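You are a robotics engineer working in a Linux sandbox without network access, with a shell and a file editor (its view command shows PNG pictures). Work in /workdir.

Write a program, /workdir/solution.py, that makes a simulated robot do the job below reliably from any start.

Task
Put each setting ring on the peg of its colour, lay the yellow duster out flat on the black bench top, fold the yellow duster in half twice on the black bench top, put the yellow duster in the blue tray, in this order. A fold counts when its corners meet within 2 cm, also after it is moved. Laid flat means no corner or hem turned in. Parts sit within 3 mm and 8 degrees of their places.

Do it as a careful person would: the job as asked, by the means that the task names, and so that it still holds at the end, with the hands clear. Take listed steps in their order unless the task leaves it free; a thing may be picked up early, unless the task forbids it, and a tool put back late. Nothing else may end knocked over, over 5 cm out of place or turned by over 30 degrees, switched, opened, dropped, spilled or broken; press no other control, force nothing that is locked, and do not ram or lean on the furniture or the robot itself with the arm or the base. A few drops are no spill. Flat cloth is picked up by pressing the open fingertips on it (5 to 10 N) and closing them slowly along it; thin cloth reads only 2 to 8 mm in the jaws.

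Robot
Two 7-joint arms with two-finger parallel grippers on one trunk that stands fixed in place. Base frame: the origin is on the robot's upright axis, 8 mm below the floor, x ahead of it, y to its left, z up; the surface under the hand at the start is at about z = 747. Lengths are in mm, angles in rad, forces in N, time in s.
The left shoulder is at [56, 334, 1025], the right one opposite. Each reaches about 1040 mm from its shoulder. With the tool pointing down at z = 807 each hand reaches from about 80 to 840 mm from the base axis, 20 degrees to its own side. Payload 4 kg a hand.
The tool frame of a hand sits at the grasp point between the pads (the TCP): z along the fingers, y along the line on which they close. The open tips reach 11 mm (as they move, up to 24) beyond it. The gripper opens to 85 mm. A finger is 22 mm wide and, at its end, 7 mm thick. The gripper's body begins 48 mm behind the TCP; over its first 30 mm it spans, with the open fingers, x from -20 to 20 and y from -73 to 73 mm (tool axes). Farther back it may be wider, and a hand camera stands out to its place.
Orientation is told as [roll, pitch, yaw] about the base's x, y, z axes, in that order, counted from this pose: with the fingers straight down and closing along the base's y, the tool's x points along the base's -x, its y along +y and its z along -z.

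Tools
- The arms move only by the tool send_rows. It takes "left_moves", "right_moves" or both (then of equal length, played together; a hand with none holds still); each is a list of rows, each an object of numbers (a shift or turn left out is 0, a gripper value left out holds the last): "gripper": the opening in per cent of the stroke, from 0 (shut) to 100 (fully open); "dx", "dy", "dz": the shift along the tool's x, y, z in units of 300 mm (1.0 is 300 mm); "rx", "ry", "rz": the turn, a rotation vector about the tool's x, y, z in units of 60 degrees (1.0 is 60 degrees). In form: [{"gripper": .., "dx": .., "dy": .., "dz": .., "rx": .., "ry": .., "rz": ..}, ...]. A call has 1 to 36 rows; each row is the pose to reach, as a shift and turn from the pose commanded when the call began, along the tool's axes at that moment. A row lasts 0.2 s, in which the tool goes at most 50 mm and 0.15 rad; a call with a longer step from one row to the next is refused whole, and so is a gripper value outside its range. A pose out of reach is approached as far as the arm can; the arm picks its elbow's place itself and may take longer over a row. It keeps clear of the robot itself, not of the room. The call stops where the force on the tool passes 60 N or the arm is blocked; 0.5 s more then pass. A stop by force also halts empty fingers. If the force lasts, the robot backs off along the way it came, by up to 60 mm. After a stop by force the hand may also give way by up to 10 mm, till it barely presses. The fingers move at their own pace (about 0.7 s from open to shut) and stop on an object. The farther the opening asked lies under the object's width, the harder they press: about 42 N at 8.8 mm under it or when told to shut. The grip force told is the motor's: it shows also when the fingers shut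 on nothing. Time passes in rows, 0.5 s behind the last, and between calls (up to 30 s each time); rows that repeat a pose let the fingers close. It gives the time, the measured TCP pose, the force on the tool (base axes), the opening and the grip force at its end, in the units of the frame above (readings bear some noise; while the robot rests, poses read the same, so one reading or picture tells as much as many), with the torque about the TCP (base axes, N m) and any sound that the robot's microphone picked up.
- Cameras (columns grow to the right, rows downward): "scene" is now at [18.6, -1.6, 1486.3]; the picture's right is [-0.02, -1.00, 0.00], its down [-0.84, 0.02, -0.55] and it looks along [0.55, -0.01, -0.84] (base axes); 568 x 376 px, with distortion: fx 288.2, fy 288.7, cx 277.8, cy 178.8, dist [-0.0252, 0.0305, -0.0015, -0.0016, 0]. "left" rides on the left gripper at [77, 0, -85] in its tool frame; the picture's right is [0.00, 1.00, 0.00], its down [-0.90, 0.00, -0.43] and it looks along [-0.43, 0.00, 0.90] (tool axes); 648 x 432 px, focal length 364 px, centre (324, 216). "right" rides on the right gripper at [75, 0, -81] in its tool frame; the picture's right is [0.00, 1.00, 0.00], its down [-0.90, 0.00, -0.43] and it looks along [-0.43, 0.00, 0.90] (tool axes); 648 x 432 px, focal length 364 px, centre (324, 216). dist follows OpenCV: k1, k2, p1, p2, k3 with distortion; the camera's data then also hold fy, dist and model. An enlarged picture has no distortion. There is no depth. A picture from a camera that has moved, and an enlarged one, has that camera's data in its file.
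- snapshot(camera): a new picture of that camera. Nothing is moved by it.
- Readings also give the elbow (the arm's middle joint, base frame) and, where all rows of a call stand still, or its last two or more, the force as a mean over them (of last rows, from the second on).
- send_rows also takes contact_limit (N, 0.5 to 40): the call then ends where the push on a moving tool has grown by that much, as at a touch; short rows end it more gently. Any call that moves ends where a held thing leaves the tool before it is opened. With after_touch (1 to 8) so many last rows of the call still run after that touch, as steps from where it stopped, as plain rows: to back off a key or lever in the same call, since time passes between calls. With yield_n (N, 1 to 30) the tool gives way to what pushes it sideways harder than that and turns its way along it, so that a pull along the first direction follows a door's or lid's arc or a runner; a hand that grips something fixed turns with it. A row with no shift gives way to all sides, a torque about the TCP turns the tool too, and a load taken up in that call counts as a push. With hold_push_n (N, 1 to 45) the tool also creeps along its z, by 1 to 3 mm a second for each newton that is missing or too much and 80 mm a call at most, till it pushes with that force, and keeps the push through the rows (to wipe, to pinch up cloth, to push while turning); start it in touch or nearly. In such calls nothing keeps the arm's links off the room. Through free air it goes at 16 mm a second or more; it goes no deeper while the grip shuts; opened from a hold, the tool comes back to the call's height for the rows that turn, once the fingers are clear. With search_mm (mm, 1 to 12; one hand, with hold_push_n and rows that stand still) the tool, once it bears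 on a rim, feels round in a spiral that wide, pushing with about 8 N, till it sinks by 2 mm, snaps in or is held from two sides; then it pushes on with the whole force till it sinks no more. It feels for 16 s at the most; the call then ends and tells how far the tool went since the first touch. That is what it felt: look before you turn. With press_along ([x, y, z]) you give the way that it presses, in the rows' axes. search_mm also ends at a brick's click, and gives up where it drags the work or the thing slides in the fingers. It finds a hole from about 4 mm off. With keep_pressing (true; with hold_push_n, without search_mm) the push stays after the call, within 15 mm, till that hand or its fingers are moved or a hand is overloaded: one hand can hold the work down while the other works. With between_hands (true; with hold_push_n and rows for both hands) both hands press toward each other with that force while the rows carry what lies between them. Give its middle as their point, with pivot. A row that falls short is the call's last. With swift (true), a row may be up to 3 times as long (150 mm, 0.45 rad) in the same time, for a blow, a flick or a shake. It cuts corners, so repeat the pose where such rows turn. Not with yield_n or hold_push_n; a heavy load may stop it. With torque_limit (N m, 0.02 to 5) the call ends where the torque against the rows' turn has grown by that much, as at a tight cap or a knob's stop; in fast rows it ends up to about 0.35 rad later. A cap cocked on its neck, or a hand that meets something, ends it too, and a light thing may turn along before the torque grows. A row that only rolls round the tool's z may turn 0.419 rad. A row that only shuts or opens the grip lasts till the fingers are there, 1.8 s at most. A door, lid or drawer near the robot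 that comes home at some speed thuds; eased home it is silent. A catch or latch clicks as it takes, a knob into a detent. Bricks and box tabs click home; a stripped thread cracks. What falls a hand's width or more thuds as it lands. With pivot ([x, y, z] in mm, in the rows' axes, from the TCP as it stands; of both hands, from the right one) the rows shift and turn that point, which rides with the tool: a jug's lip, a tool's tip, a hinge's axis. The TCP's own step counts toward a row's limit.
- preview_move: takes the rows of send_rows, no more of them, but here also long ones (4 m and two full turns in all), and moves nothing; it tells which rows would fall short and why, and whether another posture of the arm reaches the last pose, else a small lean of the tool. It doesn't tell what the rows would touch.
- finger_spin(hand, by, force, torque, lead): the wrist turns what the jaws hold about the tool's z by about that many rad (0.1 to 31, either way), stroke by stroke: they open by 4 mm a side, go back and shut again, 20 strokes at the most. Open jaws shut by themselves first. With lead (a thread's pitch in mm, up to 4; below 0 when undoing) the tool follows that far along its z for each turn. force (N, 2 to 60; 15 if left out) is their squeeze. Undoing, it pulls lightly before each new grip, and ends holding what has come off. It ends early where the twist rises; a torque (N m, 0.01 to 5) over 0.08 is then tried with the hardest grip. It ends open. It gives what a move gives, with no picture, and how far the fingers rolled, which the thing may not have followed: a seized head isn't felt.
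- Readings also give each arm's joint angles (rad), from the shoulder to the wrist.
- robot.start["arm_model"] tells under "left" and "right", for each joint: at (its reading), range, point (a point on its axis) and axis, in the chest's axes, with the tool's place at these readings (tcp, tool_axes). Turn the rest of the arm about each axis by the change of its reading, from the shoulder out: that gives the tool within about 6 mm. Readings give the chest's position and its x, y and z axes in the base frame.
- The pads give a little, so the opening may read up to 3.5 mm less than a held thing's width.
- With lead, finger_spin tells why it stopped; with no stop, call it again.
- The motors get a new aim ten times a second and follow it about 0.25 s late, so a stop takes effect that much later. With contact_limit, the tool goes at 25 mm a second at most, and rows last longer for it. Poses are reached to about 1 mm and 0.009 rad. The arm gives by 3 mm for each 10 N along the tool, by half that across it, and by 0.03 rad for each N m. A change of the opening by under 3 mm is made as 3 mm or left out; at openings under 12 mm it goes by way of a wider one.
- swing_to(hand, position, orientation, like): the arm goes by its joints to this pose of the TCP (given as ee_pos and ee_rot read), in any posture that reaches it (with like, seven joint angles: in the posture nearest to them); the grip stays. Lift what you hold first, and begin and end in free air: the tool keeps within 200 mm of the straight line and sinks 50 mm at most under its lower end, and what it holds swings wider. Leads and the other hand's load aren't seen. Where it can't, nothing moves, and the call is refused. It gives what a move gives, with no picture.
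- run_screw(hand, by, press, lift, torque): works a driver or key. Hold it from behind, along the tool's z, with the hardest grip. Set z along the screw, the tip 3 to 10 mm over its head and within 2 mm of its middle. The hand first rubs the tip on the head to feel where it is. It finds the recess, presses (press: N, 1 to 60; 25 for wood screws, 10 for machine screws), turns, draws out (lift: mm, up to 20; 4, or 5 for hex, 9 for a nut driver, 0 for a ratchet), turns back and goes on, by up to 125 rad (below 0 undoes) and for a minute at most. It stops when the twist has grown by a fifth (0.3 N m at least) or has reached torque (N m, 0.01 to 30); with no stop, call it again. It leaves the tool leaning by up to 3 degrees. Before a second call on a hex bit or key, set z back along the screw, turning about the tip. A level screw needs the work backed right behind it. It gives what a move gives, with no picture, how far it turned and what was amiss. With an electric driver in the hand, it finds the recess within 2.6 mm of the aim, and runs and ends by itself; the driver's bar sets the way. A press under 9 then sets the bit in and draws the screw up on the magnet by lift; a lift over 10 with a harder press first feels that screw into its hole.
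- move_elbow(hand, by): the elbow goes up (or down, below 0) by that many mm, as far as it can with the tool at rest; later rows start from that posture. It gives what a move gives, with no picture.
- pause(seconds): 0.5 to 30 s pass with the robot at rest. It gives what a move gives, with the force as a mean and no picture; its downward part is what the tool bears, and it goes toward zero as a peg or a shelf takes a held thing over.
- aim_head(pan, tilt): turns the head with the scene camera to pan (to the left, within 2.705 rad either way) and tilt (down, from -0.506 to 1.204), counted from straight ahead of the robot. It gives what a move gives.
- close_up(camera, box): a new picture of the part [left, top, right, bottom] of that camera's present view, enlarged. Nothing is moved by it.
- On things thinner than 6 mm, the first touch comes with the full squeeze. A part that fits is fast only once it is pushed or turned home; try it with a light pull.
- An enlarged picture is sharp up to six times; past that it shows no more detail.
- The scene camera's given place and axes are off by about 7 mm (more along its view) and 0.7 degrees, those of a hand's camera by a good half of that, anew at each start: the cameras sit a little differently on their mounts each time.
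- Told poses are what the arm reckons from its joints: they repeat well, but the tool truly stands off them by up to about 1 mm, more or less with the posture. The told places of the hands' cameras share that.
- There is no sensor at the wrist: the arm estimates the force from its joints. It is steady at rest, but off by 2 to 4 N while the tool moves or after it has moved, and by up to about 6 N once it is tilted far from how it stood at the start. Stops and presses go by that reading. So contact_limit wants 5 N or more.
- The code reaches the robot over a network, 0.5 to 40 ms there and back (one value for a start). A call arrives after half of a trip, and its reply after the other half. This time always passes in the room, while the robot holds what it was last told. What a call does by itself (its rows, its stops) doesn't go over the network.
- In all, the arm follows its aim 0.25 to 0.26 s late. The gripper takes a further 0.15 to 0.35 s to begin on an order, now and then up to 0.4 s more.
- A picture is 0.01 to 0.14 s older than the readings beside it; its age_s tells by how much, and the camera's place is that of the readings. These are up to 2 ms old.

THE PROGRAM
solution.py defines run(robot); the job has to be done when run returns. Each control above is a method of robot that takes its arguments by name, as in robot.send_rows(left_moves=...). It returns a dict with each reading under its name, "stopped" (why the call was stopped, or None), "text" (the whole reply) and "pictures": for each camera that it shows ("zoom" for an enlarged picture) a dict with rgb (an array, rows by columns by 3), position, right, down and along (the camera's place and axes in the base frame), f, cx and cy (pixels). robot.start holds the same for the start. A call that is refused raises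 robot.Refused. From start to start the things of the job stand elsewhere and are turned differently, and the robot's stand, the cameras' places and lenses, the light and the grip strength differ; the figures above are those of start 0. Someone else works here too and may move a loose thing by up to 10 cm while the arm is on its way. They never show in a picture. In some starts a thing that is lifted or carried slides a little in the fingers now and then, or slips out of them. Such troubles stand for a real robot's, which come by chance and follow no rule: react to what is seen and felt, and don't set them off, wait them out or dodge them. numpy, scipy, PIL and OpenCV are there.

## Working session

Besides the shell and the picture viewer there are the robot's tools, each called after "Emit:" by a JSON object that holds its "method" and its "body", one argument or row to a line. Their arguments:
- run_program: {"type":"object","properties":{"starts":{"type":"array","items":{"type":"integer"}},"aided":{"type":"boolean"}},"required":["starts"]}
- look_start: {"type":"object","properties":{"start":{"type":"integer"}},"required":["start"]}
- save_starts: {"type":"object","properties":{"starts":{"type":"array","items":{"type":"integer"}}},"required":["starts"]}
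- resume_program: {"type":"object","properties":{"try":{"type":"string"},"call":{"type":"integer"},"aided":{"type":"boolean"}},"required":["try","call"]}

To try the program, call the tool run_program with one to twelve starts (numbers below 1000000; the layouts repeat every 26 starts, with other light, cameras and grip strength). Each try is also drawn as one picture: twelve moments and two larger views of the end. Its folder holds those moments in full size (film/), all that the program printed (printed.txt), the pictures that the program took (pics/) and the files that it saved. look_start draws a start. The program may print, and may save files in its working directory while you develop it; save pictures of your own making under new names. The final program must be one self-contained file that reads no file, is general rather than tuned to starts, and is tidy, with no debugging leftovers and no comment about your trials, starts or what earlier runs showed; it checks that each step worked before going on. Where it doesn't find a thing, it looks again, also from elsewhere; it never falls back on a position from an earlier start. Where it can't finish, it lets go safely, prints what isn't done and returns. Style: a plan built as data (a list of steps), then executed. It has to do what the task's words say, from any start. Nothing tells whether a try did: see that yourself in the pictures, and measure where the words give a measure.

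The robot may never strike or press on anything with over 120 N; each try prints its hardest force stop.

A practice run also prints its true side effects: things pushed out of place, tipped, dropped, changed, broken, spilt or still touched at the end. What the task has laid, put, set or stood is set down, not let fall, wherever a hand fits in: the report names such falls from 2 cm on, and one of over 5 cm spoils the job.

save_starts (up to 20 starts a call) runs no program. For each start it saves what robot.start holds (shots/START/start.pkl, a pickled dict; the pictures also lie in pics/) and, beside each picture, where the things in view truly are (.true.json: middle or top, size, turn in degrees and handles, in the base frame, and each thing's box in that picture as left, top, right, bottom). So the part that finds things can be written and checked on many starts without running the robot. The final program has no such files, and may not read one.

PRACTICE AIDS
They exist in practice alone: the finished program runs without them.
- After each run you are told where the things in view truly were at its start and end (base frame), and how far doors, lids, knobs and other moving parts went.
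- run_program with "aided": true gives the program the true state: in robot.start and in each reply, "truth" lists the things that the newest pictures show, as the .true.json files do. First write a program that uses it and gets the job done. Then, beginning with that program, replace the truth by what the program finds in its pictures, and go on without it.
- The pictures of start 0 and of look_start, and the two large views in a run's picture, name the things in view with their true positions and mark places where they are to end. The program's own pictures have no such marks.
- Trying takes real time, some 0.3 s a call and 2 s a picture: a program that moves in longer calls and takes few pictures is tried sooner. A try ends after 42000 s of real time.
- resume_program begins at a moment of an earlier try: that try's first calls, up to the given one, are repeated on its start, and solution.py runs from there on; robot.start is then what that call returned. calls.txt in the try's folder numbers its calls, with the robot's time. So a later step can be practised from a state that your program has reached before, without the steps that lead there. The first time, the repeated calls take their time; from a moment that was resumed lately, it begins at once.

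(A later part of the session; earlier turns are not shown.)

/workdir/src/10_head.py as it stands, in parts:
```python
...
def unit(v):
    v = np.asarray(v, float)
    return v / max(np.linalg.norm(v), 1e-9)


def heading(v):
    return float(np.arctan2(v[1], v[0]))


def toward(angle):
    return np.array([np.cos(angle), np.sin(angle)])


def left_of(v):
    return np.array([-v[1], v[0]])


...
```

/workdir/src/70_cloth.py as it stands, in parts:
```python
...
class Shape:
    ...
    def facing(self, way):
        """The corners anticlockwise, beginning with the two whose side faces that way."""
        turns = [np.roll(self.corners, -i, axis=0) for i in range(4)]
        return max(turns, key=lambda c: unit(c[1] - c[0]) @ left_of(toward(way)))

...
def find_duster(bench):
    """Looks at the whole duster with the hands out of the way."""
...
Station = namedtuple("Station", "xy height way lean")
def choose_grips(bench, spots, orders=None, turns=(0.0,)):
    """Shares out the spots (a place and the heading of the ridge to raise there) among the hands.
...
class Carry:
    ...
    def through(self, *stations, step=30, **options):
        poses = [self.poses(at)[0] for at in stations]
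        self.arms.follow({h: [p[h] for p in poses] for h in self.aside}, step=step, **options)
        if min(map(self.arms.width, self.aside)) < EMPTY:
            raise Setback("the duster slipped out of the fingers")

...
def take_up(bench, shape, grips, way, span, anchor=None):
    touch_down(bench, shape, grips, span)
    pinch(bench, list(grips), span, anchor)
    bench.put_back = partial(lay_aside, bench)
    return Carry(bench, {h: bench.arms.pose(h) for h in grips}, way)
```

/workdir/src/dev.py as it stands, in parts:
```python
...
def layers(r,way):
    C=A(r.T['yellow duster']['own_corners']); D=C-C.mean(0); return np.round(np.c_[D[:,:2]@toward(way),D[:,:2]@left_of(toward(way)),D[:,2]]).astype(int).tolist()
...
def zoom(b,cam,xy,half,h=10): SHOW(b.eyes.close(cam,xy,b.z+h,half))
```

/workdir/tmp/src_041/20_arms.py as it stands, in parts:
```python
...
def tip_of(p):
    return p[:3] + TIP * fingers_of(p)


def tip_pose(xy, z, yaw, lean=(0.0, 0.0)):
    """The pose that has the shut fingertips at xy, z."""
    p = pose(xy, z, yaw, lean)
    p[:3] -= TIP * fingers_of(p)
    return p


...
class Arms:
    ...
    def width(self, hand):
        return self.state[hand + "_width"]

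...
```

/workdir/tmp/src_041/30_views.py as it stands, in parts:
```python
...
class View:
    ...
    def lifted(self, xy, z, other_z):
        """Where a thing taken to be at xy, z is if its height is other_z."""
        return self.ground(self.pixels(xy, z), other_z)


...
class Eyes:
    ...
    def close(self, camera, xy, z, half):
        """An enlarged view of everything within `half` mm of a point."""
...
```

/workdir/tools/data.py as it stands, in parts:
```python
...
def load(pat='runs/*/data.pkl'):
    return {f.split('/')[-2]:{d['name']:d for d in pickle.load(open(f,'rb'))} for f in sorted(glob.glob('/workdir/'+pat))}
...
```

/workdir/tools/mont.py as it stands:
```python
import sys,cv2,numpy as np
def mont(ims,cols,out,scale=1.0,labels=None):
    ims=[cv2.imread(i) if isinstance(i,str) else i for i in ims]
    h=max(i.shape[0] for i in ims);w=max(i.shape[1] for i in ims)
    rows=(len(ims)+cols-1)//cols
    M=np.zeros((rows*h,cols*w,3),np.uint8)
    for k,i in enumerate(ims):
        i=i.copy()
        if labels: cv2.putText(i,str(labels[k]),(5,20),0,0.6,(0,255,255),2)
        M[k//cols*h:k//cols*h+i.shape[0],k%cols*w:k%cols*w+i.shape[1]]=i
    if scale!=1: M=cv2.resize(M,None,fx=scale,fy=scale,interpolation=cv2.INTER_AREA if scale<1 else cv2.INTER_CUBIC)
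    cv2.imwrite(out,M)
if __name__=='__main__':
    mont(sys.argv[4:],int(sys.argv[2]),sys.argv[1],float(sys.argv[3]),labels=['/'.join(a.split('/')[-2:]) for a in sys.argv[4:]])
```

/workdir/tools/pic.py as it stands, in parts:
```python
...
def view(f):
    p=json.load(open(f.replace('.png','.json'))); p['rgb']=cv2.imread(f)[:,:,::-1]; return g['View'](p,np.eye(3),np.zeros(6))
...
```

```bash
cd /workdir; cat src/75_flat.py src/dev.py; cat tools/exp.sh tools/res.sh tools/log.sh
```

```text
# ---------------------------------------------------------------------------------------------
# Laying the duster flat
# ---------------------------------------------------------------------------------------------

PLEATED_HEM = 0.6 * LARGEST_SIDE
WHOLE_HEM = 0.92 * LARGEST_SIDE
HANGING = Station(np.array([520.0, 0.0]), LARGEST_SIDE + 20, 0.0, 0.0)
ANY_TURN = (0.0, 0.4, -0.4, 0.8, -0.8, 1.2, -1.2)


def is_flat(shape, slack):
    return shape.side > 0.85 * LARGEST_SIDE and shape.is_rectangle(shape.side, shape.side, slack)


def front_of_heap(shape):
    """The left and right ends of the pleated edge that a heap turns to the robot."""
    grid, right = shape.plan.grid, shape.outermost(unit([-1, -0.6]))
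    spacing = np.linalg.norm(shape.outline - right, axis=1)
    left = shape.outermost(unit([-1, 0.25]), (spacing > min(80, 0.8 * spacing.max())) & (spacing < 180))
    out, across = left_of(unit(left - right)), unit(left - right)
    whole = shape.plan.shaped(shape.mask, cv2.MORPH_CLOSE, 10)
    parts = shape.plan.patches(whole & ((grid - right) @ out > -40), 0)
    edge = grid[np.any([part for part in parts if ((grid[part] - left) @ across).min() < 5], axis=0)]
    return edge[(edge @ (out + across)).argmax()], right


def spots_behind(shape, first, second, back, inset):
    """Where a line that runs `back` mm behind two points of the outline enters and leaves the
    cloth, each moved in by `inset`."""
    along = unit(second - first)
    reach = np.arange(-12, dist(first, second) + 12)
    inward = unit(shape.plan.grid[shape.mask].mean(axis=0) - (first + second) / 2)
    line = first + back * inward + reach[:, None] * along
    on_cloth = line[shape.plan.sample(np.float32(shape.mask), line[None])[0] > 0.5]
    return [(on_cloth[0] + inset * along, heading(along)), (on_cloth[-1] - inset * along, heading(along))]


def hem_merit(shape, facing):
    """How much the side that faces that way looks like a hem between two free corners: its
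    length, less something for blunt ends."""
    a, b = shape.facing(facing)[:2]
    DBG('  hem', np.degrees(facing), dist(a, b), shape.bluntness(a), shape.bluntness(b), shape.waviness(a, b))
    return dist(a, b) - sum(6 * max(shape.bluntness(end) - 14, 0) for end in (a, b))


def fetch(bench, shape):
    """Drags a duster that only one hand can reach to the middle of the workplace."""
    way = unit(WORK_PLACE - shape.middle)
    edge = shape.outermost(way)
    spot = edge + 30 * shape.around(edge, 25)[1], heading(left_of(way))
    carry = take_up(bench, shape, choose_grips(bench, [spot], turns=ANY_TURN), heading(way), 40)
    goal = Station(carry.start + WORK_PLACE - shape.middle, 20, carry.way, 0)
    carry.through(Station(carry.start, 70, carry.way, 0), goal._replace(height=70), goal)
    carry.let_go(goal)


def hang_up(bench, shape, grips):
    """Lifts the duster in front of the robot, with the cloth between the hands drawn out."""
    way = heading(left_of(tip_of(grips["right"]) - tip_of(grips["left"])))
    carry = take_up(bench, shape, grips, way, 38)
    carry.splay = 0.7
    carry.through(Station(carry.start, 70, way, 0), step=20)
    carry.through(Station((carry.start + HANGING.xy) / 2, 280, way / 2, 0), HANGING)
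    carry.stretch(HANGING, LARGEST_SIDE - 40)
    SHOW(bench.eyes.close("scene", HANGING.xy, bench.z + 280, 250))
    return carry


def open_out(bench, carry):
    """Draws the hanging duster onto the bench over its front edge, till the two corners that come
    last lie free."""
    stations_for = partial(runway, bench, LARGEST_SIDE, LARGEST_SIDE / 2 - 50, 0)
    stations = choose_runway(carry, LARGEST_SIDE - 40, LARGEST_SIDE - 30, stations_for, heading(bench.front[1]), 0.3)
    trailing = stations[-1].way + np.pi
    for carry.toe, enough in ((0.0, 280), (-0.5, 240), (-0.2, 0)):
        carry.through(HANGING, *stations)
        if hem_merit(look_at_duster(bench, stations[-1].xy + 130 * toward(trailing), 250), trailing) > enough:
            break
    carry.let_go(stations[-1])


def lay_out(bench):
    """Lays the hanging duster down toward the robot, so that the flap beyond the fingers is left
    hanging over the bench's front edge, and then draws that flap back onto the top."""
    outward = heading(-bench.front[1])
    carry = Carry(bench, {hand: bench.arms.pose(hand) for hand in HANDS}, outward)
    carry.splay = 0.7
    carry.widen(carry.span - 8)

    def to_the_edge(middle, way):
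        return runway(bench, LARGEST_SIDE - 50, bench.onto_bench(middle) + 8, -0.3, middle, way)

    stations = choose_runway(carry, LARGEST_SIDE - 8, LARGEST_SIDE - 8, to_the_edge, outward, 0.0)
    carry.through(*stations)
    carry.let_go(stations[-1])
    shape = find_duster(bench)
    right, left = shape.facing(outward + np.pi)[:2]
    ahead = left_of(unit(right - left))
    shifts = grid_of(range(24, 120, 4), range(-40, 41, 4)) @ [ahead, left_of(ahead)]
    middles = (left + right) / 2 - (LARGEST_SIDE / 2 - 4) * ahead + shifts
    merit = roominess(bench, middles, heading(ahead), LARGEST_SIDE - 8, LARGEST_SIDE - 8)
    shift = shifts[(merit - 0.1 * np.linalg.norm(shifts - 80 * ahead, axis=1)).argmax()]
    DBG('  draw', shift)
    touch_down(bench, shape, choose_grips(bench, spots_behind(shape, right, left, 26, 45), turns=ANY_TURN), 0)
    bench.arms.follow({h: [shifted(bench.arms.pose(h), shift)] for h in HANDS}, step=8, hold_push_n=6)


def side_to_hang_by(shape):
    """The way that the side faces which looks most like a whole hem; the near side if in doubt."""
    return max((np.pi, np.pi / 2, -np.pi / 2),
               key=lambda way: min(hem_merit(shape, way), WHOLE_HEM) - 10 * np.cos(way))


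def lay_flat(bench):
    """Opens the duster out and lays it out by turns, till it lies flat."""
    openings = 0
    for attempt in range(10):
        shape = find_duster(bench)
        if is_flat(shape, 14 if attempt < 5 else 20):
            bench.duster_side = shape.side
            return
        if openings:
            ends = shape.facing(np.pi)[:2]
            ready = hem_merit(shape, np.pi) > PLEATED_HEM or openings > 1
        elif shape.side > 0.7 * LARGEST_SIDE:
            way = side_to_hang_by(shape)
            ends, ready = shape.facing(way)[:2], way != np.pi
        else:
            ends, ready = front_of_heap(shape), False
        spots = spots_behind(shape, *ends, 40, 11)
        grips = ready and choose_grips(bench, spots, [HANDS], turns=ANY_TURN)
        if grips:
            hang_up(bench, shape, grips)
            lay_out(bench)
            openings = 0
        elif grips := choose_grips(bench, spots, turns=ANY_TURN):
            open_out(bench, hang_up(bench, shape, grips))
            openings += 1
        else:
            fetch(bench, shape)
    raise Setback("the duster does not lie flat yet")

# ---- development harness (not part of the final program) ----
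import time, pickle
A=np.array; rad=np.radians; DEV=None
np.set_printoptions(precision=1,suppress=True,linewidth=200)
class Dev:
    def __init__(s,robot,verbose=True):
        s._r=robot; s.Refused=robot.Refused; s.n=0; s.start=robot.start; s.T={}; s.v=verbose; s.log=open('log.txt','w'); s.cam=None; s.t0=time.time()
        if 'left_ee_pos' not in s.start: s.start=s.pause(seconds=0.5)
        s.note(s.start); globals()['DEV']=s; s.shapes=[]
    def note(s,o):
        for x in o.get('truth',[]): s.T[x['name']]=x
    def say(s,*a):
        print(*a,file=s.log,flush=True)
        if s.v: print(*a)
    def __getattr__(s,name):
        def f(**k):
            t=time.time()
            try: o=getattr(s._r,name)(**k)
            except s._r.Refused as e:
                s.say('>> REFUSED',name,e); raise
            s.n+=1; s.note(o)
            if 'left_ee_pos' in o:
                ex=[l for l in o['text'].split('\n') if not l.startswith(('t:','left_','right_','chest','head pan','left joints','right joints'))]
                nr=len(k.get('left_moves',k.get('right_moves',[])))
                s.say('>>',s.n,name[:5],nr,f"{time.time()-t:.0f}s t{o['t']}",*[f"| {h[0]} {o[h+'_ee_pos']} y{np.degrees(o[h+'_ee_rot'][2]):.0f} F{o.get(h+'_mean force',o[h+'_contact_force'])} w{o[h+'_width']} e{o[h+'_elbow'][1]:.0f} j{o[h+'_joint angles'][6]:.1f}" for h in HANDS if h+'_moves' in k or k.get('hand')==h or name=='pause'],*[e[:160] for e in ex])
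            else: print('>>',s.n,name,k if name!='preview_move' else '',file=s.log,flush=True)
            return o
        return f
    def see(s,P=None,r=220,name='',cam='scene'):
        if P is None or s.cam is None or cam!='scene':
            o=s.snapshot(camera=cam); c=o['pictures'][cam]
            if cam=='scene': s.cam=c
        else: c=s.cam
        if P is not None:
            d=A(P,float)-c['position']; z=d@c['along']; u=c['cx']+c['f']*(d@c['right'])/z; v=c['cy']+c['f']*(d@c['down'])/z
            H,W=c['rgb'].shape[:2]; h=min(r*c['f']/z,H/2); w=min(h*1.5,W/2); u=np.clip(u,w,W-w); v=np.clip(v,h,H-h)
            o=s.close_up(camera=cam,box=[int(u-w),int(v-h),int(u+w),int(v+h)]); c=o['pictures']['zoom']
        cv2.imwrite(f'v{s.n:03d}_{name}.png',c['rgb'][:,:,::-1]); s.tell(name); return c
    def tell(s,name=''):
        d=s.T.get('yellow duster')
        if d: s.say('   duster',name,A(d['own_corners']).astype(int).tolist(),'open',d['lies_open'],'top',d['top_z'],{k:v for k,v in d.items() if k not in('name','centre','corners','own_corners','lies_open','top_z')} or '')
    @property
    def C(s): return A(s.T['yellow duster']['own_corners'])[:,:2]
    @property
    def z(s): return s.T['black bench top']['top'][2]
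PARK={'left':pose((330,400),1030,np.pi),'right':pose((330,-400),1030,np.pi)}
def home(a):
    for h in HANDS:
        a.call('swing_to',hand=h,position=list(PARK[h][:3]),orientation=[0,0,float(np.pi)],like=[-0.25,0.15,0,1.9,0,1.1,0])
def park(a): a.follow({h:[PARK[h]] for h in HANDS})
def DBG(*a):
    if a[0]=='STEP':
        if a[1].startswith(('lay','fold','put the duster')): save_state(DEV,a[2])
        a=a[:2]
    if a[0]=='SETBACK':
        print('#',DEV.n,end=' ')
        if not isinstance(a[1],Setback): import traceback; print(traceback.format_exc()[-600:])
    np.set_printoptions(precision=1,suppress=True,linewidth=200,legacy='1.25')
    f=lambda x: round(float(x),2) if isinstance(x,(float,np.floating)) else tuple(map(f,x)) if isinstance(x,tuple) else x
    t=' '.join(str(f(x)) for x in a).replace('array(','').replace('])',']')
    print(f'#{DEV.n}',t,file=DEV.log,flush=True)
def spread(r):
    C=A(r.T['yellow duster']['own_corners']); return [int(dist(C[i],C[j])) for i,j in ((0,1),(1,2),(2,3),(3,0),(0,2),(1,3))]
def SHOW(x):
    r=DEV
    if isinstance(x,View): cv2.imwrite(f'w{r.n:03d}.png',np.uint8(np.clip(x.rgb,0,255))[:,:,::-1]); return
    v=x.plan.view; im=np.uint8(np.clip(v.rgb,0,255))[:,:,::-1].copy(); z=x.plan.z
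    for u in v.pixels(x.outline[::4],z): cv2.circle(im,tuple(np.round(u).astype(int)),0,(255,0,255),1)
    for u in v.pixels(x.corners,z): cv2.circle(im,tuple(np.round(u).astype(int)),6,(0,255,0),1)
    d=r.T.get('yellow duster')
    if d:
        for i,c in enumerate(d['own_corners']):
            u=v.pixels(c[:2],c[2]).astype(int); cv2.circle(im,tuple(u),2,(0,0,255),-1); cv2.putText(im,str(i),tuple(u+6),0,0.5,(255,255,255),1)
        cv2.putText(im,f"{d['lies_open']} {spread(r)}",(65,im.shape[0]-8),0,0.7,(255,255,255),1); DBG('TRUE',d['lies_open'],spread(r),A(d['own_corners']).astype(int).tolist())
    cv2.imwrite(f'v{r.n:03d}.png',im)
    r.shapes.append(dict(n=r.n,rgb=np.uint8(np.clip(v.rgb,0,255)),place=v.place,axes=v.axes,lens=v.lens,z=z,outline=x.outline,truth=d)); pickle.dump(r.shapes,open('shapes.pkl','wb'))

KEEP=('z','front','outlines','pegs','ring_hand','head','duster_side','crease','edges','radii','seated')
def save_state(r,b):
    import base64
    d={k:getattr(b,k) for k in KEEP if hasattr(b,k)}; d['pegs']={c:tuple(p) for c,p in b.pegs.items()}; d['errors']=b.eyes.errors
    open(f'state{r.n:03d}.txt','w').write(base64.b64encode(pickle.dumps(d)).decode())
def load_state(r,text):
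    import base64
    d=pickle.loads(base64.b64decode(text)); r.start=dict(r.start,pictures={}); b=Bench(r)
    for c,e in d.pop('errors').items(): b.eyes.errors[c][:]=e
    d['pegs']={c:Round(*p) for c,p in d['pegs'].items()}; b.__dict__.update(d)
    for c in ('scene',*HANDS): b.eyes.whole(c)
    return b
def layers(r,way):
    C=A(r.T['yellow duster']['own_corners']); D=C-C.mean(0); return np.round(np.c_[D[:,:2]@toward(way),D[:,:2]@left_of(toward(way)),D[:,2]]).astype(int).tolist()
def snap(b,cam,name=''):
    v=b.eyes.whole(cam); cv2.imwrite(f'w{DEV.n:03d}{name}.png',np.uint8(np.clip(v.rgb,0,255))[:,:,::-1])
def side_cam(b,hand,xy,frm,d=200):
    # a low sideways look with a hand camera from heading frm
    seat,sight=b.eyes.seat(hand); p=pose(xy,b.z,wound(hand,xy,frm+np.pi),0.75*toward(frm)); p[:3]-=axes_of(p)@(seat+d*sight); p[2]=max(p[2],b.level(25)); b.go({hand:p},opening=85); b.eyes.whole(hand)
def zoom(b,cam,xy,half,h=10): SHOW(b.eyes.close(cam,xy,b.z+h,half))
#!/bin/bash
# solution.py = library + harness + experiment (stdin, or the last one with "again")
cd /workdir; [ "$1" = again ] || cat > tmp/exp.py
cat src/[0-8]*.py src/dev.py tmp/exp.py > solution.py; python3 tools/lint.py
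#!/bin/bash
# res.sh RUN statefile-number  < experiment body (gets r, b)
cd /workdir; { echo "STATE='$(cat runs/$1/state$2.txt)'"; echo "def run(robot):"; echo "    r=Dev(robot,False); b=bench=load_state(r,STATE); arms=b.arms"; sed 's/^/    /'; } | tools/exp.sh
#!/bin/bash
# debug lines of a run from a pattern on
sed -n "/${2:-STEP lay_flat}/,\$p" /workdir/runs/$1/log.txt | grep '^#' | cut -c1-${3:-230}
```

```bash
cd /workdir; cat src/50_bench.py; cat tools/folds.py tools/ed.py
```

```text
# ---------------------------------------------------------------------------------------------
# The workplace
# ---------------------------------------------------------------------------------------------

REST = {"left": pose((330, 400), 1030, np.pi), "right": pose((330, -400), 1030, np.pi)}
REST_JOINTS = {"left": [-0.25, 0.15, 0, 1.9, 0, 1.1, 0], "right": [0.25, 0.15, 0, 1.9, 0, 1.1, 0]}
DISTRICTS = [(x, y) for y in (340, 0, -340) for x in (740, 440)]
CLEAR_HEIGHT = 115.0


class Bench:
    """The robot at its bench, and what it has found out so far."""

    def __init__(self, robot):
        self.arms = Arms(robot)
        self.eyes = Eyes(robot, self.arms)
        self.z = USUAL_BENCH_HEIGHT
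        self.overview = None
        self.front = None
        self.edges = []
        self.outlines = {}
        self.pegs = {}
        self.rings = {}
        self.radii = {}
        self.seated = set()
        self.landmarks = []
        self.ring_hand = None
        self.head = None
        self.duster_side = None
        self.crease = None
        self.put_back = None

    def level(self, height):
        """The TCP's z at which the shut fingertips are that high over the bench."""
        return self.z + TIP + height

    def others(self, *names):
        return [outline for name, outline in self.outlines.items() if name not in names]

    def onto_bench(self, points):
        """How far the nearest of the points lies behind the front edge."""
        point, inward = self.front
        return float(((np.reshape(points, (-1, 2)) - point) @ inward).min())

    def room(self, *ignored):
        """A function that tells how far points are from things and from the bench's edges."""
        free = np.ones((300, 300), np.uint8)
        for outline in self.others(*ignored):
            cv2.fillPoly(free, [np.int32(np.round(outline / 5 + [0, 150]))], 0)
        far = 5 * np.float32(ndimage.distance_transform_edt(free) - ndimage.distance_transform_edt(1 - free))

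        def room_at(points, edges=True):
            room = cv2.remap(far, np.float32(points / 5 + [0, 150]), None, cv2.INTER_LINEAR, None, cv2.BORDER_REPLICATE)
            inside = np.min([(points - point) @ inward for point, inward in self.edges], axis=0)
            return np.minimum(room, 18 + 0.6 * inside) if edges else room

        return room_at

    def aim(self, pan, tilt):
        if self.head != (pan, tilt):
            self.arms.call("aim_head", pan=pan, tilt=tilt)
            self.head = pan, tilt

    def go(self, targets, height=CLEAR_HEIGHT, **options):
        """Takes hands to poses by way of a height that clears what stands on the bench."""
        def raised(p):
            return shifted(p, dz=max(0.0, self.level(height) - p[2]))

        self.arms.follow({h: [raised(self.arms.pose(h)), raised(p), p]
                          for h, p in targets.items()}, **options)

    def rest(self):
        """Takes both hands out of the way, with the elbows up and the wrists unwound."""
        away = {h: REST[h] for h in HANDS if dist(self.arms.position(h), REST[h][:3]) > 20}
        if away:
            self.go(away)
        for hand in HANDS:
            if np.abs(np.array(self.arms.state[hand + "_joint angles"])[[2, 4, 6]]).max() > 0.9:
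                self.unwind(hand)

    def unwind(self, hand):
        self.arms.call("swing_to", hand=hand, position=REST[hand][:3].tolist(),
                       orientation=[0, 0, float(np.pi)], like=REST_JOINTS[hand])

    def look_down(self, hand, xy, distance, spin=0.0):
        """Points a hand's camera at a place, from as nearly the wanted side as the arm can."""
        seat, sight = self.eyes.seat(hand)
        choices = []
        for lean, turn in itertools.product(np.arange(-0.3, 0.8, 0.15), (0, -0.5, 0.5, -1.2, 1.2, 2.4)):
            p = pose(xy, self.z, easy_yaw(hand, xy) + spin + turn,
                     lean * unit(SHOULDER[hand] - xy))
            p[:3] -= axes_of(p) @ (seat + distance * sight)
            p[2] = max(p[2], self.level(CLEAR_HEIGHT - 15))
            choices.append((min(ease(hand, p), 45) - 8 * abs(lean - 0.2) - 8 * abs(turn), p))
        self.go({hand: max(choices, key=lambda c: c[0])[1]})
        return self.eyes.whole(hand)

    def search(self, near=None):
        """Pictures of the bench, part by part: by the head first, then by the hands."""
        districts = sorted(map(np.array, DISTRICTS), key=lambda d: 0 if near is None else dist(d, near))
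        self.rest()
        for xy in districts:
            yield self.eyes.close("scene", xy, self.z, 240), xy
        for xy in districts:
            yield self.look_down(nearer_hand(xy), xy, 420), xy
            self.rest()

    def note_pegs(self, pegs):
        self.pegs = pegs
        ends = [pegs[COLOURS[0]], pegs[COLOURS[-1]]]
        along = unit(ends[1].xy - ends[0].xy)
        half = max(peg.radius for peg in pegs.values()) + 9
        self.outlines["stand"] = hull_of([end.xy + s * (end.radius + 6) * along + t * half * left_of(along)
                                          for end, s in zip(ends, (-1, 1)) for t in (-1, 1)])


def get_ready(bench):
    for hand in HANDS:
        bench.unwind(hand)
    bench.aim(*HEAD_AIM)
    bench.overview = bench.eyes.whole("scene")
    calibrate_head(bench)


def feel_bench(bench):
    """Measures the bench's height by touching it, with each hand, where it is bare."""
    plan = Plan(bench.eyes.whole("scene"), (550, 0), 450, bench.z, 0.5)
    shade = plan.value / np.median(plan.value)
    bare = (plan.saturation < 0.3) & (shade < 1.5) & (shade > 0.6)
    room = ndimage.distance_transform_edt(bare).astype(np.float32) / plan.scale
    arms, heights = bench.arms, []
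    for hand in HANDS:
        side = np.sign(SHOULDER[hand][1])
        spots = np.array([[(x, side * y) for x in range(400, 600, 25) for y in range(0, 350, 25)
                           if bench.onto_bench((x, y)) > 80]], float)
        xy = spots[0, plan.sample(room, spots).argmax()]
        over = pose(xy, bench.level(35), easy_yaw(hand, xy))
        bench.go({hand: over}, opening=0)
        if not arms.move(hand, shifted(over, dz=-80), step=4, contact_limit=6):
            raise Setback("the bench was not felt")
        arms.grip([hand], *[0] * 5, hold_push_n=6)
        heights.append(arms.position(hand)[2] - TIP)
        bench.rest()
    bench.z = np.mean(heights) if np.ptp(heights) < 3 else min(heights)


def find_stand(bench):
    """Finds the pegs and measures them from several sides, which calibrates the hand's camera."""
    z = bench.z + BLOCK_HEIGHT
    for view, xy in bench.search():
        discs = peg_discs(Plan(view, xy, 300, z))
        if len(discs) >= 2:
            break
    else:
        raise Setback("the peg stand was not found")
    middle = np.mean([disc.xy for disc in discs.values()], axis=0)
    bench.rest()
    from_head = Plan(bench.eyes.close("scene", middle, z, 170), middle, 190, z, 2)
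    hand = bench.ring_hand = nearer_hand(middle)
    out, sightings, radii = unit(middle - SHOULDER[hand]), [], {}
    for spin, ahead, aside, distance in ((0, 0, 0, 290), (1.5, -50, 0, 240), (0, -20, 60, 240),
                                         (0, -20, -60, 240), (-1.5, -50, 0, 240)):
        view = bench.look_down(hand, middle + ahead * out + aside * left_of(out), distance, spin)
        discs = peg_discs(Plan(view, middle, 180, z, 2))
        sightings += [(view, COLOURS.index(c), view.pixels(d.xy, z)) for c, d in discs.items()]
        radii.update({c: d.radius for c, d in discs.items()})
        if len(discs) == len(COLOURS):
            middle = np.mean([disc.xy for disc in discs.values()], axis=0)

    def misfit(pegs):
        return [view.ground(pixel, z) - pegs[2 * i:2 * i + 2] for view, i, pixel in sightings]

    if len(radii) < len(COLOURS) or len(sightings) < 12:
        raise Setback("the pegs were not seen well enough")
    pegs = bench.eyes.calibrate(hand, misfit, np.tile(middle, len(COLOURS)))
    if np.percentile(np.abs(misfit(pegs)), 90) > 1.5:
        raise Setback("the pictures of the pegs disagree")
    bench.note_pegs({c: Round(pegs[2 * i:2 * i + 2], radii[c], 1.0) for i, c in enumerate(COLOURS)})
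    bench.landmarks = [(from_head.view, from_head.view.pixels(d.xy, z), bench.pegs[c].xy, z)
                       for c, d in peg_discs(from_head).items()]
    calibrate_head(bench)


def follow_stand(bench):
    """Looks down on the stand, and moves the pegs' places along with it if it has been moved."""
    hand, z = bench.ring_hand, bench.z + BLOCK_HEIGHT
    bench.arms.grip([hand], STROKE)
    for distance in (290, 450, 290):
        old = box_round(bench.outlines["stand"])
        middle, sides = old.mean(axis=0), length_and_width(old)
        view = bench.look_down(hand, middle + 25 * unit(SHOULDER[hand] - middle), distance)
        for new in tops_of(Plan(view, middle, 260, z), "warm", BLOCK_HEIGHT, 4000):
            DBG('stand', np.linalg.norm(length_and_width(new), axis=1), np.linalg.norm(sides, axis=1), new.mean(axis=0) - middle)
            if dist(*np.linalg.norm([sides, length_and_width(new)], axis=2)) > 20:
                continue
            turn = wrap(2 * (heading(length_and_width(new)[0]) - heading(sides[0]))) / 2
            if dist(new.mean(axis=0), middle) < 5 and abs(turn) < 0.05:
                return view
            axes = np.array([toward(turn), left_of(toward(turn))])
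            bench.note_pegs({colour: peg._replace(xy=new.mean(axis=0) + (peg.xy - middle) @ axes)
                             for colour, peg in bench.pegs.items()})
    return view


def calibrate_head(bench):
    """Fits the head's camera to the things that the hand's camera has measured as well."""
    def misfit(_):
        return [view.ground(pixel, z) - xy for view, pixel, xy, z in bench.landmarks]

    if bench.landmarks:
        bench.eyes.calibrate("scene", misfit)
    plan = Plan(bench.overview, (500, 0), 850, bench.z, 0.6)
    bench.front = front_edge(plan)
    bench.edges = [bench.front, side_edge(plan, bench.front, 1), side_edge(plan, bench.front, -1)]


def find_tray(bench):
    z = bench.z + TRAY_HEIGHT
    for view, xy in bench.search(near=np.mean(bench.outlines.get("tray", [(600, -400)]), axis=0)):
        trays = tops_of(Plan(view, xy, 400, z, 0.6), "blue", TRAY_HEIGHT, 15000)
        for _ in range(2 if trays else 0):
            middle = trays[0].mean(axis=0)
            hand = nearer_hand(middle)
            bench.arms.grip([hand], 0)
            view = bench.look_down(hand, middle + 45 * unit(SHOULDER[hand] - middle), 480)
            trays = tops_of(Plan(view, middle, 320, z), "blue", TRAY_HEIGHT, 15000)
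            if not trays:
                break
            if dist(trays[0].mean(axis=0), middle) < 35:
                bench.outlines["tray"] = trays[0]
                return
    raise Setback("the blue tray was not found")
# per-stage corner report + montage of the looks after each fold
import sys,re,glob,cv2,numpy as np
from mont import mont
ims=[];lb=[]
for run in sys.argv[1:]:
    step=None; rows=[]
    for l in open(f'/workdir/runs/{run}/log.txt'):
        if ' STEP ' in l: step=l.split('STEP ')[1].strip(); rows.append([step,None,None,''])
        if ' pinch ' in l and rows: rows[-1][3]=l.split('pinch')[1].strip()
        m=re.match(r'#(\d+) TRUE (\S+) (\[.*?\]) (.*)',l)
        if m and rows: rows[-1][1:3]=int(m[1]),np.array(eval(m[4]))
    out=run
    for step,n,C,w in rows:
        if n is None or not step.startswith(('lay','fold','put the d')): continue
        d=[int(round(np.linalg.norm((C[i]-C[j])[:2]))) for i,j in ((0,1),(1,2),(2,3),(3,0),(0,2),(1,3))]
        tag={'lay':'L','put':'T'}.get(step[:3],'F2' if 'again' in step else 'F1')
        out+=f" | {tag}#{n} {'' if tag=='L' else 'w'+w.replace(' ','')} {[x for x in d if x<200] if tag!='L' else d[:4]} z{(C[:,2]-C[:,2].min()).tolist()}".replace(', ',',')
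        ims.append(cv2.resize(cv2.imread(f'/workdir/runs/{run}/v{n:03d}.png')[:,70:-70],None,fx=0.62,fy=0.62,interpolation=cv2.INTER_AREA)); lb.append(f"{run.split('start')[1]}:{n}")
    print(out)
mont(ims,4 if len(ims)<=8 else 6 if len(ims)%4 else 8 if len(ims)>20 else 4,'/workdir/tmp/a.png',1,lb)
def sub(p,a,b):
    p='/workdir/src/'+p; s=open(p).read(); assert a in s,(p,a); open(p,'w').write(s.replace(a,b))
def cut(p,a,b,new):
    p='/workdir/src/'+p; s=open(p).read(); i=s.index(a); j=s.index(b,i) if b else len(s); open(p,'w').write(s[:i]+new+s[j:])
```

View /workdir/tmp/a.png

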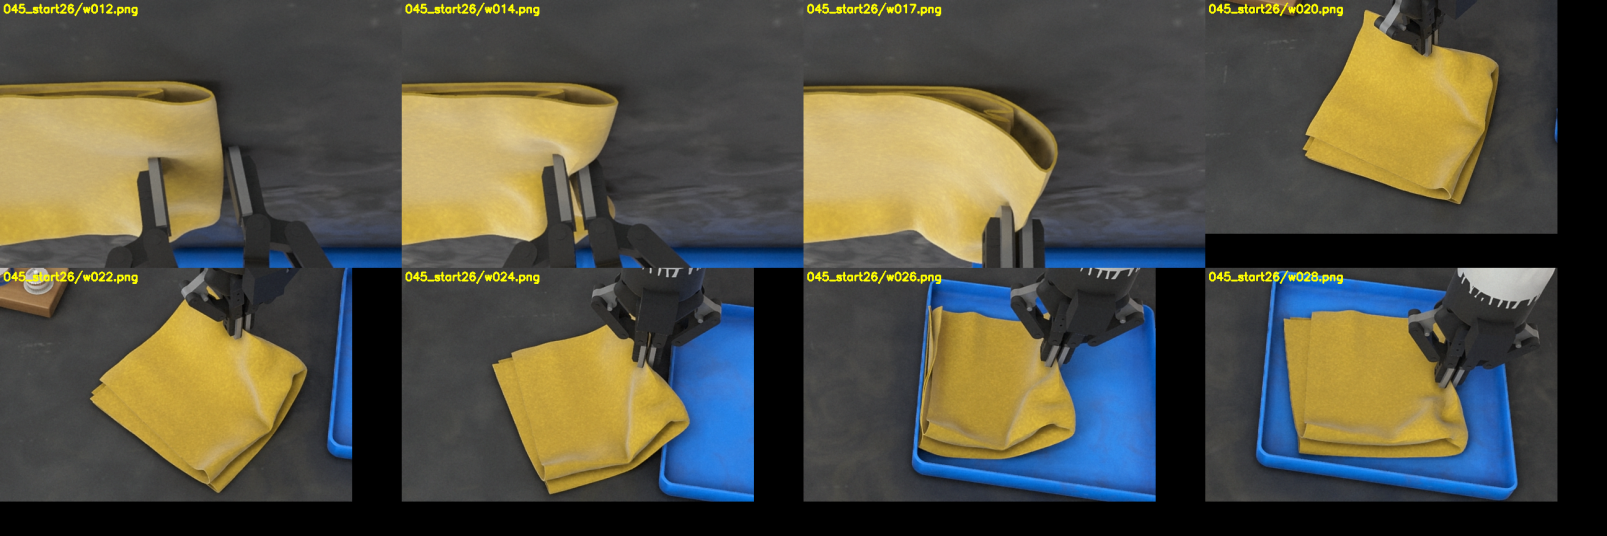

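```bash
cd /workdir; sed -n '/def put_in_tray/,$p' tmp/src_041/78_fold.py; ls runs | tr '\n' ' ' | tail -c 1500; echo; ls runs/043*; cat tmp/exp.py | cut -c1-260; for r in runs/042* runs/043* runs/045*; do echo $r; head -c 1800 $r/printed.txt; done
```

```text
def put_in_tray(bench):
    find_tray(bench)
    side, shape = bench.duster_side / 2, find_duster(bench)
    if shape.is_rectangle(side, side, 30) and not lies_in_tray(bench, shape):
        right, left = shape.facing(bench.crease)[:2]
        ahead = left_of(unit(right - left))
        spot = (left + right) / 2 - 26 * ahead, heading(left - right)
        grips = choose_grips(bench, [spot], [nearer_hand(bench.outlines["tray"].mean(axis=0))])
        carry = take_up(bench, shape, grips, heading(ahead), 54)
        stations = way_into_tray(carry, side)
        carry.through(*stations)
        carry.let_go(stations[-1])
        bench.crease = stations[-1].way
        shape = find_duster(bench)
    if not shape.is_rectangle(side, side, 30):
        raise Spoilt("the folds have come apart")
    DBG('  in tray', max(gap([bench.outlines["tray"]], xy) for xy in shape.hull))
    if not lies_in_tray(bench, shape):
        raise Setback("the duster does not lie within the tray")
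002_start0 003_start0 004_start0 005_start0 006_start3 007_start3 008_start3 009_start3 010_start3 011_start3 012_start3 013_start3 014_start3 015_start3 016_start3 017_start3 018_start3 019_start3 020_start3 021_start3 022_start3 023_start3 024_start3 025_start3 026_start3 027_start0 027_start1 027_start2 027_start4 027_start5 027_start6 027_start7 027_start8 028_start0 028_start1 029_start0 029_start1 030_start3 031_start3 032_start3 033_start3 034_start3 035_start3 036_start3 037_start0 037_start1 037_start2 037_start4 038_start0 038_start1 038_start2 038_start4 039_start0 039_start4 039_start5 039_start7 040_start0 040_start13 040_start15 040_start4 040_start5 040_start8 041_start13 041_start15 041_start26 041_start27 041_start31 041_start35 041_start4 041_start8 042_start31 043_start31 044_start26 045_start26 
calls.txt
film
film.png
log.txt
pics
printed.txt
shapes.pkl
solution.py
v005.png
v026.png
w013.png
w015.png
w018.png
w021.png
STATE='gASVQwgAAAAAAAB9lCiMAXqUjBZudW1weS5fY29yZS5tdWx0aWFycmF5lIwGc2NhbGFylJOUjAVudW1weZSMBWR0eXBllJOUjAJmOJSJiIeUUpQoSwOMATyUTk5OSv////9K/////0sAdJRiQwhmZmZmZuqGQJSGlFKUjAVmcm9udJRoAowMX3JlY29uc3RydWN0lJOUaAWMB25kYXJyYXmUk5RLAIWUQwFilIeUUpQoSwFLAoWUaAeMAmY4l
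def run(robot):
    r=Dev(robot,False); b=bench=load_state(r,STATE); arms=b.arms
    side,shape=b.duster_side/2,find_duster(b); print('before',layers(r,b.crease))
    right,left,*hem=shape.facing(b.crease); ahead=left_of(unit(right-left)); mid=shape.plan.view.lifted((left+right)/2,shape.plan.z,b.z+12)
    grips=choose_grips(b,[(mid-8*ahead,heading(left-right))],[['right']])
    p=grips['right']; grips['right']=tip_pose(tip_of(p)[:2],b.z+3,p[3],0.15*ahead)
    side_cam(b,'left',mid,heading(left-right),420)
    touch_down(b,shape,grips,34); zoom(b,'left',mid+[0,25],95)
    pinch(b,['right'],34,-ahead); zoom(b,'left',mid+[0,25],95); b.eyes.whole('scene'); print('pinched',arms.width('right'),layers(r,b.crease))
    carry=Carry(b,{'right':arms.pose('right')},heading(ahead)); st=way_into_tray(carry,150)
    carry.through(st[0]); zoom(b,'left',mid+[0,25],95); b.go({'left':REST['left']})
    for part in (st[1:3],st[3:5],st[5:8],st[8:9],st[9:]):
        carry.through(*part); zoom(b,'scene',part[-1].xy-70*toward(part[-1].way),150); print(part[-1].xy.round(),round(np.degrees(part[-1].way)),layers(r,part[-1].way))
runs/042_start31
before [[-1, 12, -4], [-2, 6, -2], [-2, -13, 6], [5, -5, 0]]
Traceback (most recent call last):
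  File "solution.py", line 1831, in run
    touch_down(b,shape,grips,W); zoom(b,'left',mid,60)
    ~~~~~~~~~~^^^^^^^^^^^^^^^^^
  File "solution.py", line 1279, in touch_down
    bench.go({h: shifted(p, dz=45) for h, p in grips.items()}, opening=span)
    ~~~~~~~~^^^^^^^^^^^^^^^^^^^^^^^^^^^^^^^^^^^^^^^^^^^^^^^^^^^^^^^^^^^^^^^^
  File "solution.py", line 666, in go
    self.arms.follow({h: [raised(self.arms.pose(h)), raised(p), p]
    ~~~~~~~~~~~~~~~~^^^^^^^^^^^^^^^^^^^^^^^^^^^^^^^^^^^^^^^^^^^^^^
  File "solution.py", line 285, in follow
    raise Setback(stopped)
<run_path>.Setback: stopped in row 15 (right hand): the force on the tool passed its limit at 91 N (the readings are from after the stop) (hand on the other arm); the commanded pose is now the measured one
runs/043_start31
before [[-1, 12, -4], [-2, 6, -2], [-2, -13, 6], [5, -5, 0]]
189.59827597704756
pinched 4.3 [[-1, 12, -4], [-3, 6, -2], [-1, -13, 6], [5, -5, 0]]
held [[1, 12, -4], [-1, 7, -2], [-4, -12, 4], [4, -7, 0]]
after [[1, 12, -4], [-1, 7, -2], [-4, -12, 4], [4, -7, 0]] [6, 20, 10, 19, 26, 14]
runs/045_start26
before [[4, 4, -2], [-4, -5, -2], [-6, -4, 3], [5, 4, 1]]
pinched 4.1 [[3, 4, -2], [-4, -4, -2], [-5, -3, 3], [6, 4, 1]]
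[552.  10.] -42 [[-1, 3, -2], [-5, -8, -2], [-7, -8, 4], [13, 13, -1]]
[579. -40.] -65 [[-1, 3, -2], [-5, -9, -2], [-6, -8, 4], [12, 13, -1]]
[ 588. -121.] -99 [[-1, 3, -2], [-4, -9, -2], [-6, -8, 4], [11, 15, -1]]
[ 563. -278.] -99 [[-5, 2, -2], [-7, -8, 8], [8, -7, 10], [4, 13, -18]]
[ 553. -337.] -99 [[-3, 2, -2], [-8, -7, -2], [-10, -8, 5], [22, 13, -2]]
```

```bash
cd /workdir; export PYTHONPATH=$PYTHONPATH:tools; cat tools/mont.py; python3 - <<'E'
import cv2
from mont import mont
fs=['045_start26/w012','045_start26/w017','043_start31/w013','043_start31/w018']
mont([cv2.imread(f'runs/{f}.png') for f in fs],2,'tmp/a.png',1,fs)
E
tools/log.sh 044_start26 "STEP fold" 200; cat runs/044_start26/printed.txt | head -20
```

```text
import sys,cv2,numpy as np
def mont(ims,cols,out,scale=1.0,labels=None):
    ims=[cv2.imread(i) if isinstance(i,str) else i for i in ims]
    h=max(i.shape[0] for i in ims);w=max(i.shape[1] for i in ims)
    rows=(len(ims)+cols-1)//cols
    M=np.zeros((rows*h,cols*w,3),np.uint8)
    for k,i in enumerate(ims):
        i=i.copy()
        if labels: cv2.putText(i,str(labels[k]),(5,20),0,0.6,(0,255,255),2)
        M[k//cols*h:k//cols*h+i.shape[0],k%cols*w:k%cols*w+i.shape[1]]=i
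    if scale!=1: M=cv2.resize(M,None,fx=scale,fy=scale,interpolation=cv2.INTER_AREA if scale<1 else cv2.INTER_CUBIC)
    cv2.imwrite(out,M)
if __name__=='__main__':
    mont(sys.argv[4:],int(sys.argv[2]),sys.argv[1],float(sys.argv[3]),labels=['/'.join(a.split('/')[-2:]) for a in sys.argv[4:]])
#27 STEP fold the duster in half
#29 TRUE 1.0 [352, 355, 353, 354, 501, 499] [[573, 280, 739], [599, -72, 735], [245, -100, 735], [220, 253, 735]]
#29   rect [354.9 357.2 354.7 359.2] misfit 2.7 blunt 7.88 wavy 3.47 area 1.03
#29   grips ('right', [538.8, 104.6], [184.6,  -0. ,  -0. ]) ('left', [281.5,  83.7], [184.6,  -0. ,  -0. ]) 55.93
#32   strayed 0.0
#34   pinch [2.0, 2.3]
#34   runway [424.  -16.7] -90.0 -4.98
#40 TRUE 0.51 [5, 356, 8, 352, 359, 349] [[598, 147, 740], [595, 143, 737], [239, 140, 735], [246, 145, 735]]
#40   rect [182. 356. 180. 354.] misfit 3.82 blunt 9.06 wavy 7.68 area 1.05
#40 STEP fold the duster in half again
#42 TRUE 0.51 [5, 356, 8, 352, 359, 349] [[598, 147, 740], [595, 143, 737], [239, 140, 735], [246, 145, 735]]
#42   rect [183. 351. 180. 358.] misfit 5.35 blunt 10.25 wavy 9.58 area 1.05
#42   grips ('left', [421.8, 119.2], [270.2,   0. ,  -0. ]) ('right', [422.1,  -2.2], [90.2, -0. ,  0. ]) 13.32
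#45   strayed 0.0
#47   pinch [6.7, 3.2]
#47   runway [482.6  47.9] -1.84 -13.63
#53 TRUE 0.26 [12, 5, 13, 3, 13, 13] [[349, 145, 735], [341, 136, 735], [339, 137, 740], [350, 145, 738]]
#53   rect [168.1 175.6 180.3 178.4] misfit 10.04 blunt 16.14 wavy 8.21 area 1.07
#53 STEP put the duster in the tray
#60 TRUE 0.26 [12, 5, 13, 3, 13, 13] [[349, 145, 735], [341, 136, 735], [339, 137, 740], [350, 145, 738]]
#60   rect [168.1 174.5 180.3 179.3] misfit 10.11 blunt 15.22 wavy 8.73 area 1.07
#60   grips ('right', [502.5,  48.7], [262.4,   8.5,  -1.1]) inf
#63   strayed 0.0
#65   pinch [8.7]
#71 TRUE 0.25 [10, 8, 39, 29, 14, 36] [[633, -175, 739], [624, -170, 739], [623, -168, 747], [637, -204, 741]]
#71   rect [174.8 192.4 164.4 163. ] misfit 15.17 blunt 20.59 wavy 11.7 area 1.03
#71   in tray -15.62
All steps are done.
[10, 8, 39, 29, 14, 36]
```

View /workdir/tmp/a.png

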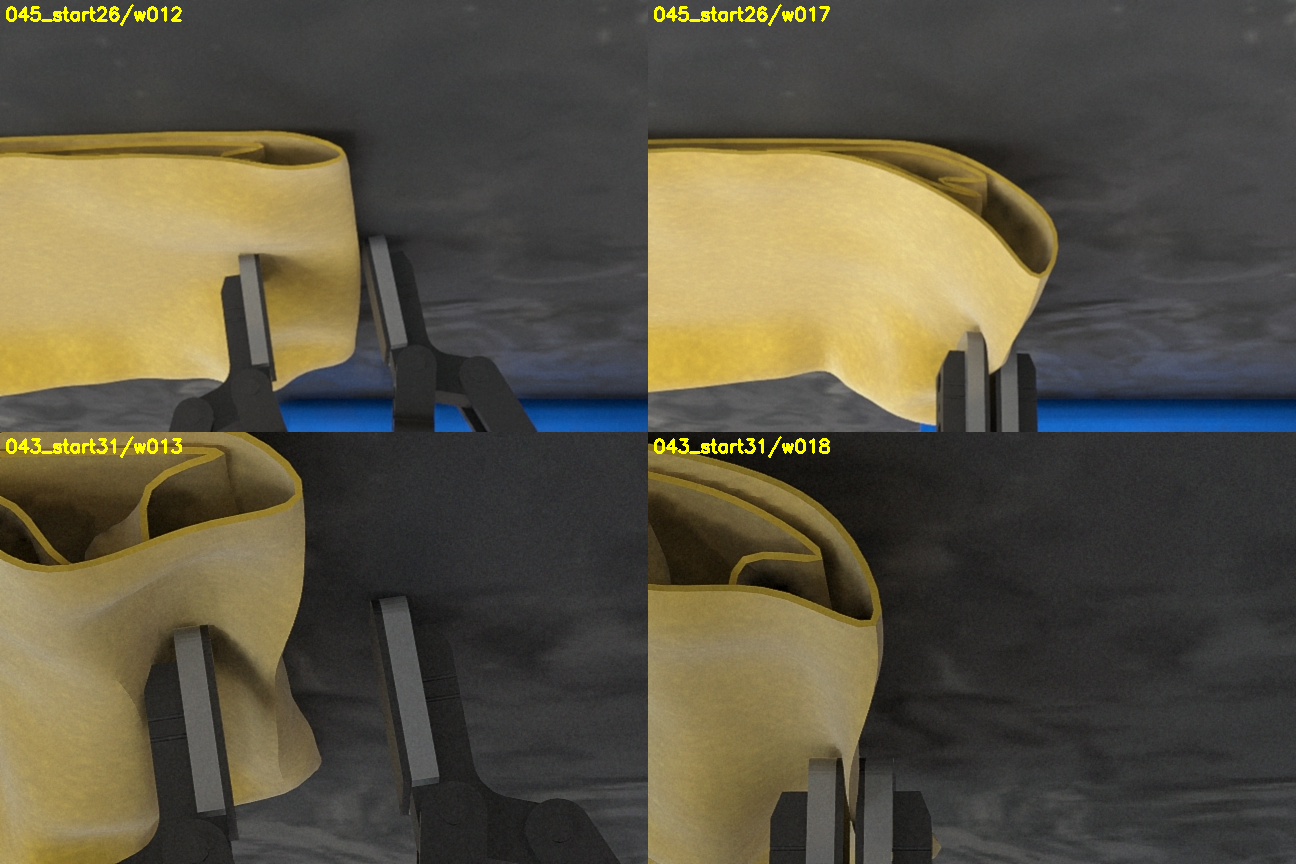

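```bash
cd /workdir; export PYTHONPATH=$PYTHONPATH:tools; python3 - <<'E'
import json,glob
for s in range(26):
    T={}
    for f in glob.glob(f'shots/{s}/pics/*.true.json')+glob.glob(f'shots/{s}/*.true.json'):
        d=json.load(open(f)); 
        for x in (d if isinstance(d,list) else d.get('things',d.get('truth',[]))): T[x['name']]=x
    if not T: continue
    t=T.get('blue tray'); st=[v for k,v in T.items() if 'stand' in k]
    f=lambda x:([round(v) for v in (x.get('middle') or x.get('top') or x.get('centre'))[:2]],round(x.get('turn',x.get('turn_deg',0)))) if x else None
    print(s,'tray',f(t),'stand',f(st[0] if st else None),'bench',f(T.get('black bench top')))
E
cat >> src/dev.py <<'E'
def variant():
    import os
    for k in range(100):
        try: os.close(os.open(f'/tmp/variant_{k}',os.O_CREAT|os.O_EXCL)); return k
        except FileExistsError: pass
E
sed -i 's#^cat src/\[0-8\]#rm -f /tmp/variant_*; cat src/[0-8]#' tools/exp.sh
tools/res.sh 044_start26 053 <<'E'
V=variant(); low,high=[(10,45),(10,80),(16,110)][V]; print('variant',V,low,high)
side,shape=b.duster_side/2,find_duster(b); print('before',layers(r,b.crease))
right,left,*hem=shape.facing(b.crease); ahead=left_of(unit(right-left)); mid=shape.plan.view.lifted((left+right)/2,shape.plan.z,b.z+12)
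grips=choose_grips(b,[(mid-8*ahead,heading(left-right))],[['right']])
p=grips['right']; grips['right']=tip_pose(tip_of(p)[:2],b.z+3,p[3],0.15*ahead)
carry=take_up(b,shape,grips,heading(ahead),34,-ahead); print(arms.width('right'))
tray=b.outlines['tray']; mid=tray.mean(0); way=min((heading(e) for e in tray-np.roll(tray,1,0)),key=lambda w:abs(w+1.57))
L=134; P0=carry.start-L*ahead; P1=mid-(125+60+L)*toward(way); w1=heading(P1-P0)
def go(name,*st):
    carry.through(*st,step=20); zoom(b,'scene',st[-1].xy-70*toward(st[-1].way),150); print(name,layers(r,st[-1].way))
go('drag',*[Station(P0+s*(P1-P0)+L*toward(w),low,w,0) for s,w in ((0.1,(w1+carry.way)/2),(0.3,w1),(1,w1))])
go('turn',*[Station(P1+L*toward(w),low,w,0) for w in np.linspace(w1,way,9)[1:]])
at=lambda s,h: Station(mid+s*toward(way),h,way,0)
go('rise',at(-150,45),at(-100,min(high,60)))
go('over',at(-20,high))
go('end',at(25,high),at(80,35),at(80,15))
E
```

```text
0 tray ([559, -272], 0) stand ([696, 267], 0) bench ([636, -14], 0)
1 tray None stand ([647, 88], 0) bench ([629, -133], 0)
2 tray ([607, -284], 0) stand ([708, 314], 0) bench ([672, -27], 0)
3 tray ([576, -284], 0) stand ([649, 282], 0) bench ([639, 21], 0)
4 tray ([611, -299], 0) stand ([756, 307], 0) bench ([691, -23], 0)
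5 tray ([694, -447], 0) stand ([687, 196], 0) bench ([658, -97], 0)
6 tray None stand ([615, 225], 0) bench ([641, 14], 0)
7 tray None stand ([637, 271], 0) bench ([650, -135], 0)
8 tray ([638, -469], 0) stand ([624, 130], 0) bench ([651, -173], 0)
9 tray ([509, -389], 0) stand ([789, 281], 0) bench ([627, -67], 0)
10 tray ([637, -435], 0) stand ([558, 244], 0) bench ([635, -117], 0)
11 tray ([555, -392], 0) stand ([682, 263], 0) bench ([647, -167], 0)
12 tray None stand ([757, 389], 0) bench ([639, 17], 0)
13 tray ([621, -309], 0) stand ([698, 140], 0) bench ([643, -55], 0)
14 tray ([741, -383], 0) stand ([782, 269], 0) bench ([645, -54], 0)
15 tray None stand ([697, 156], 0) bench ([712, -90], 0)
```

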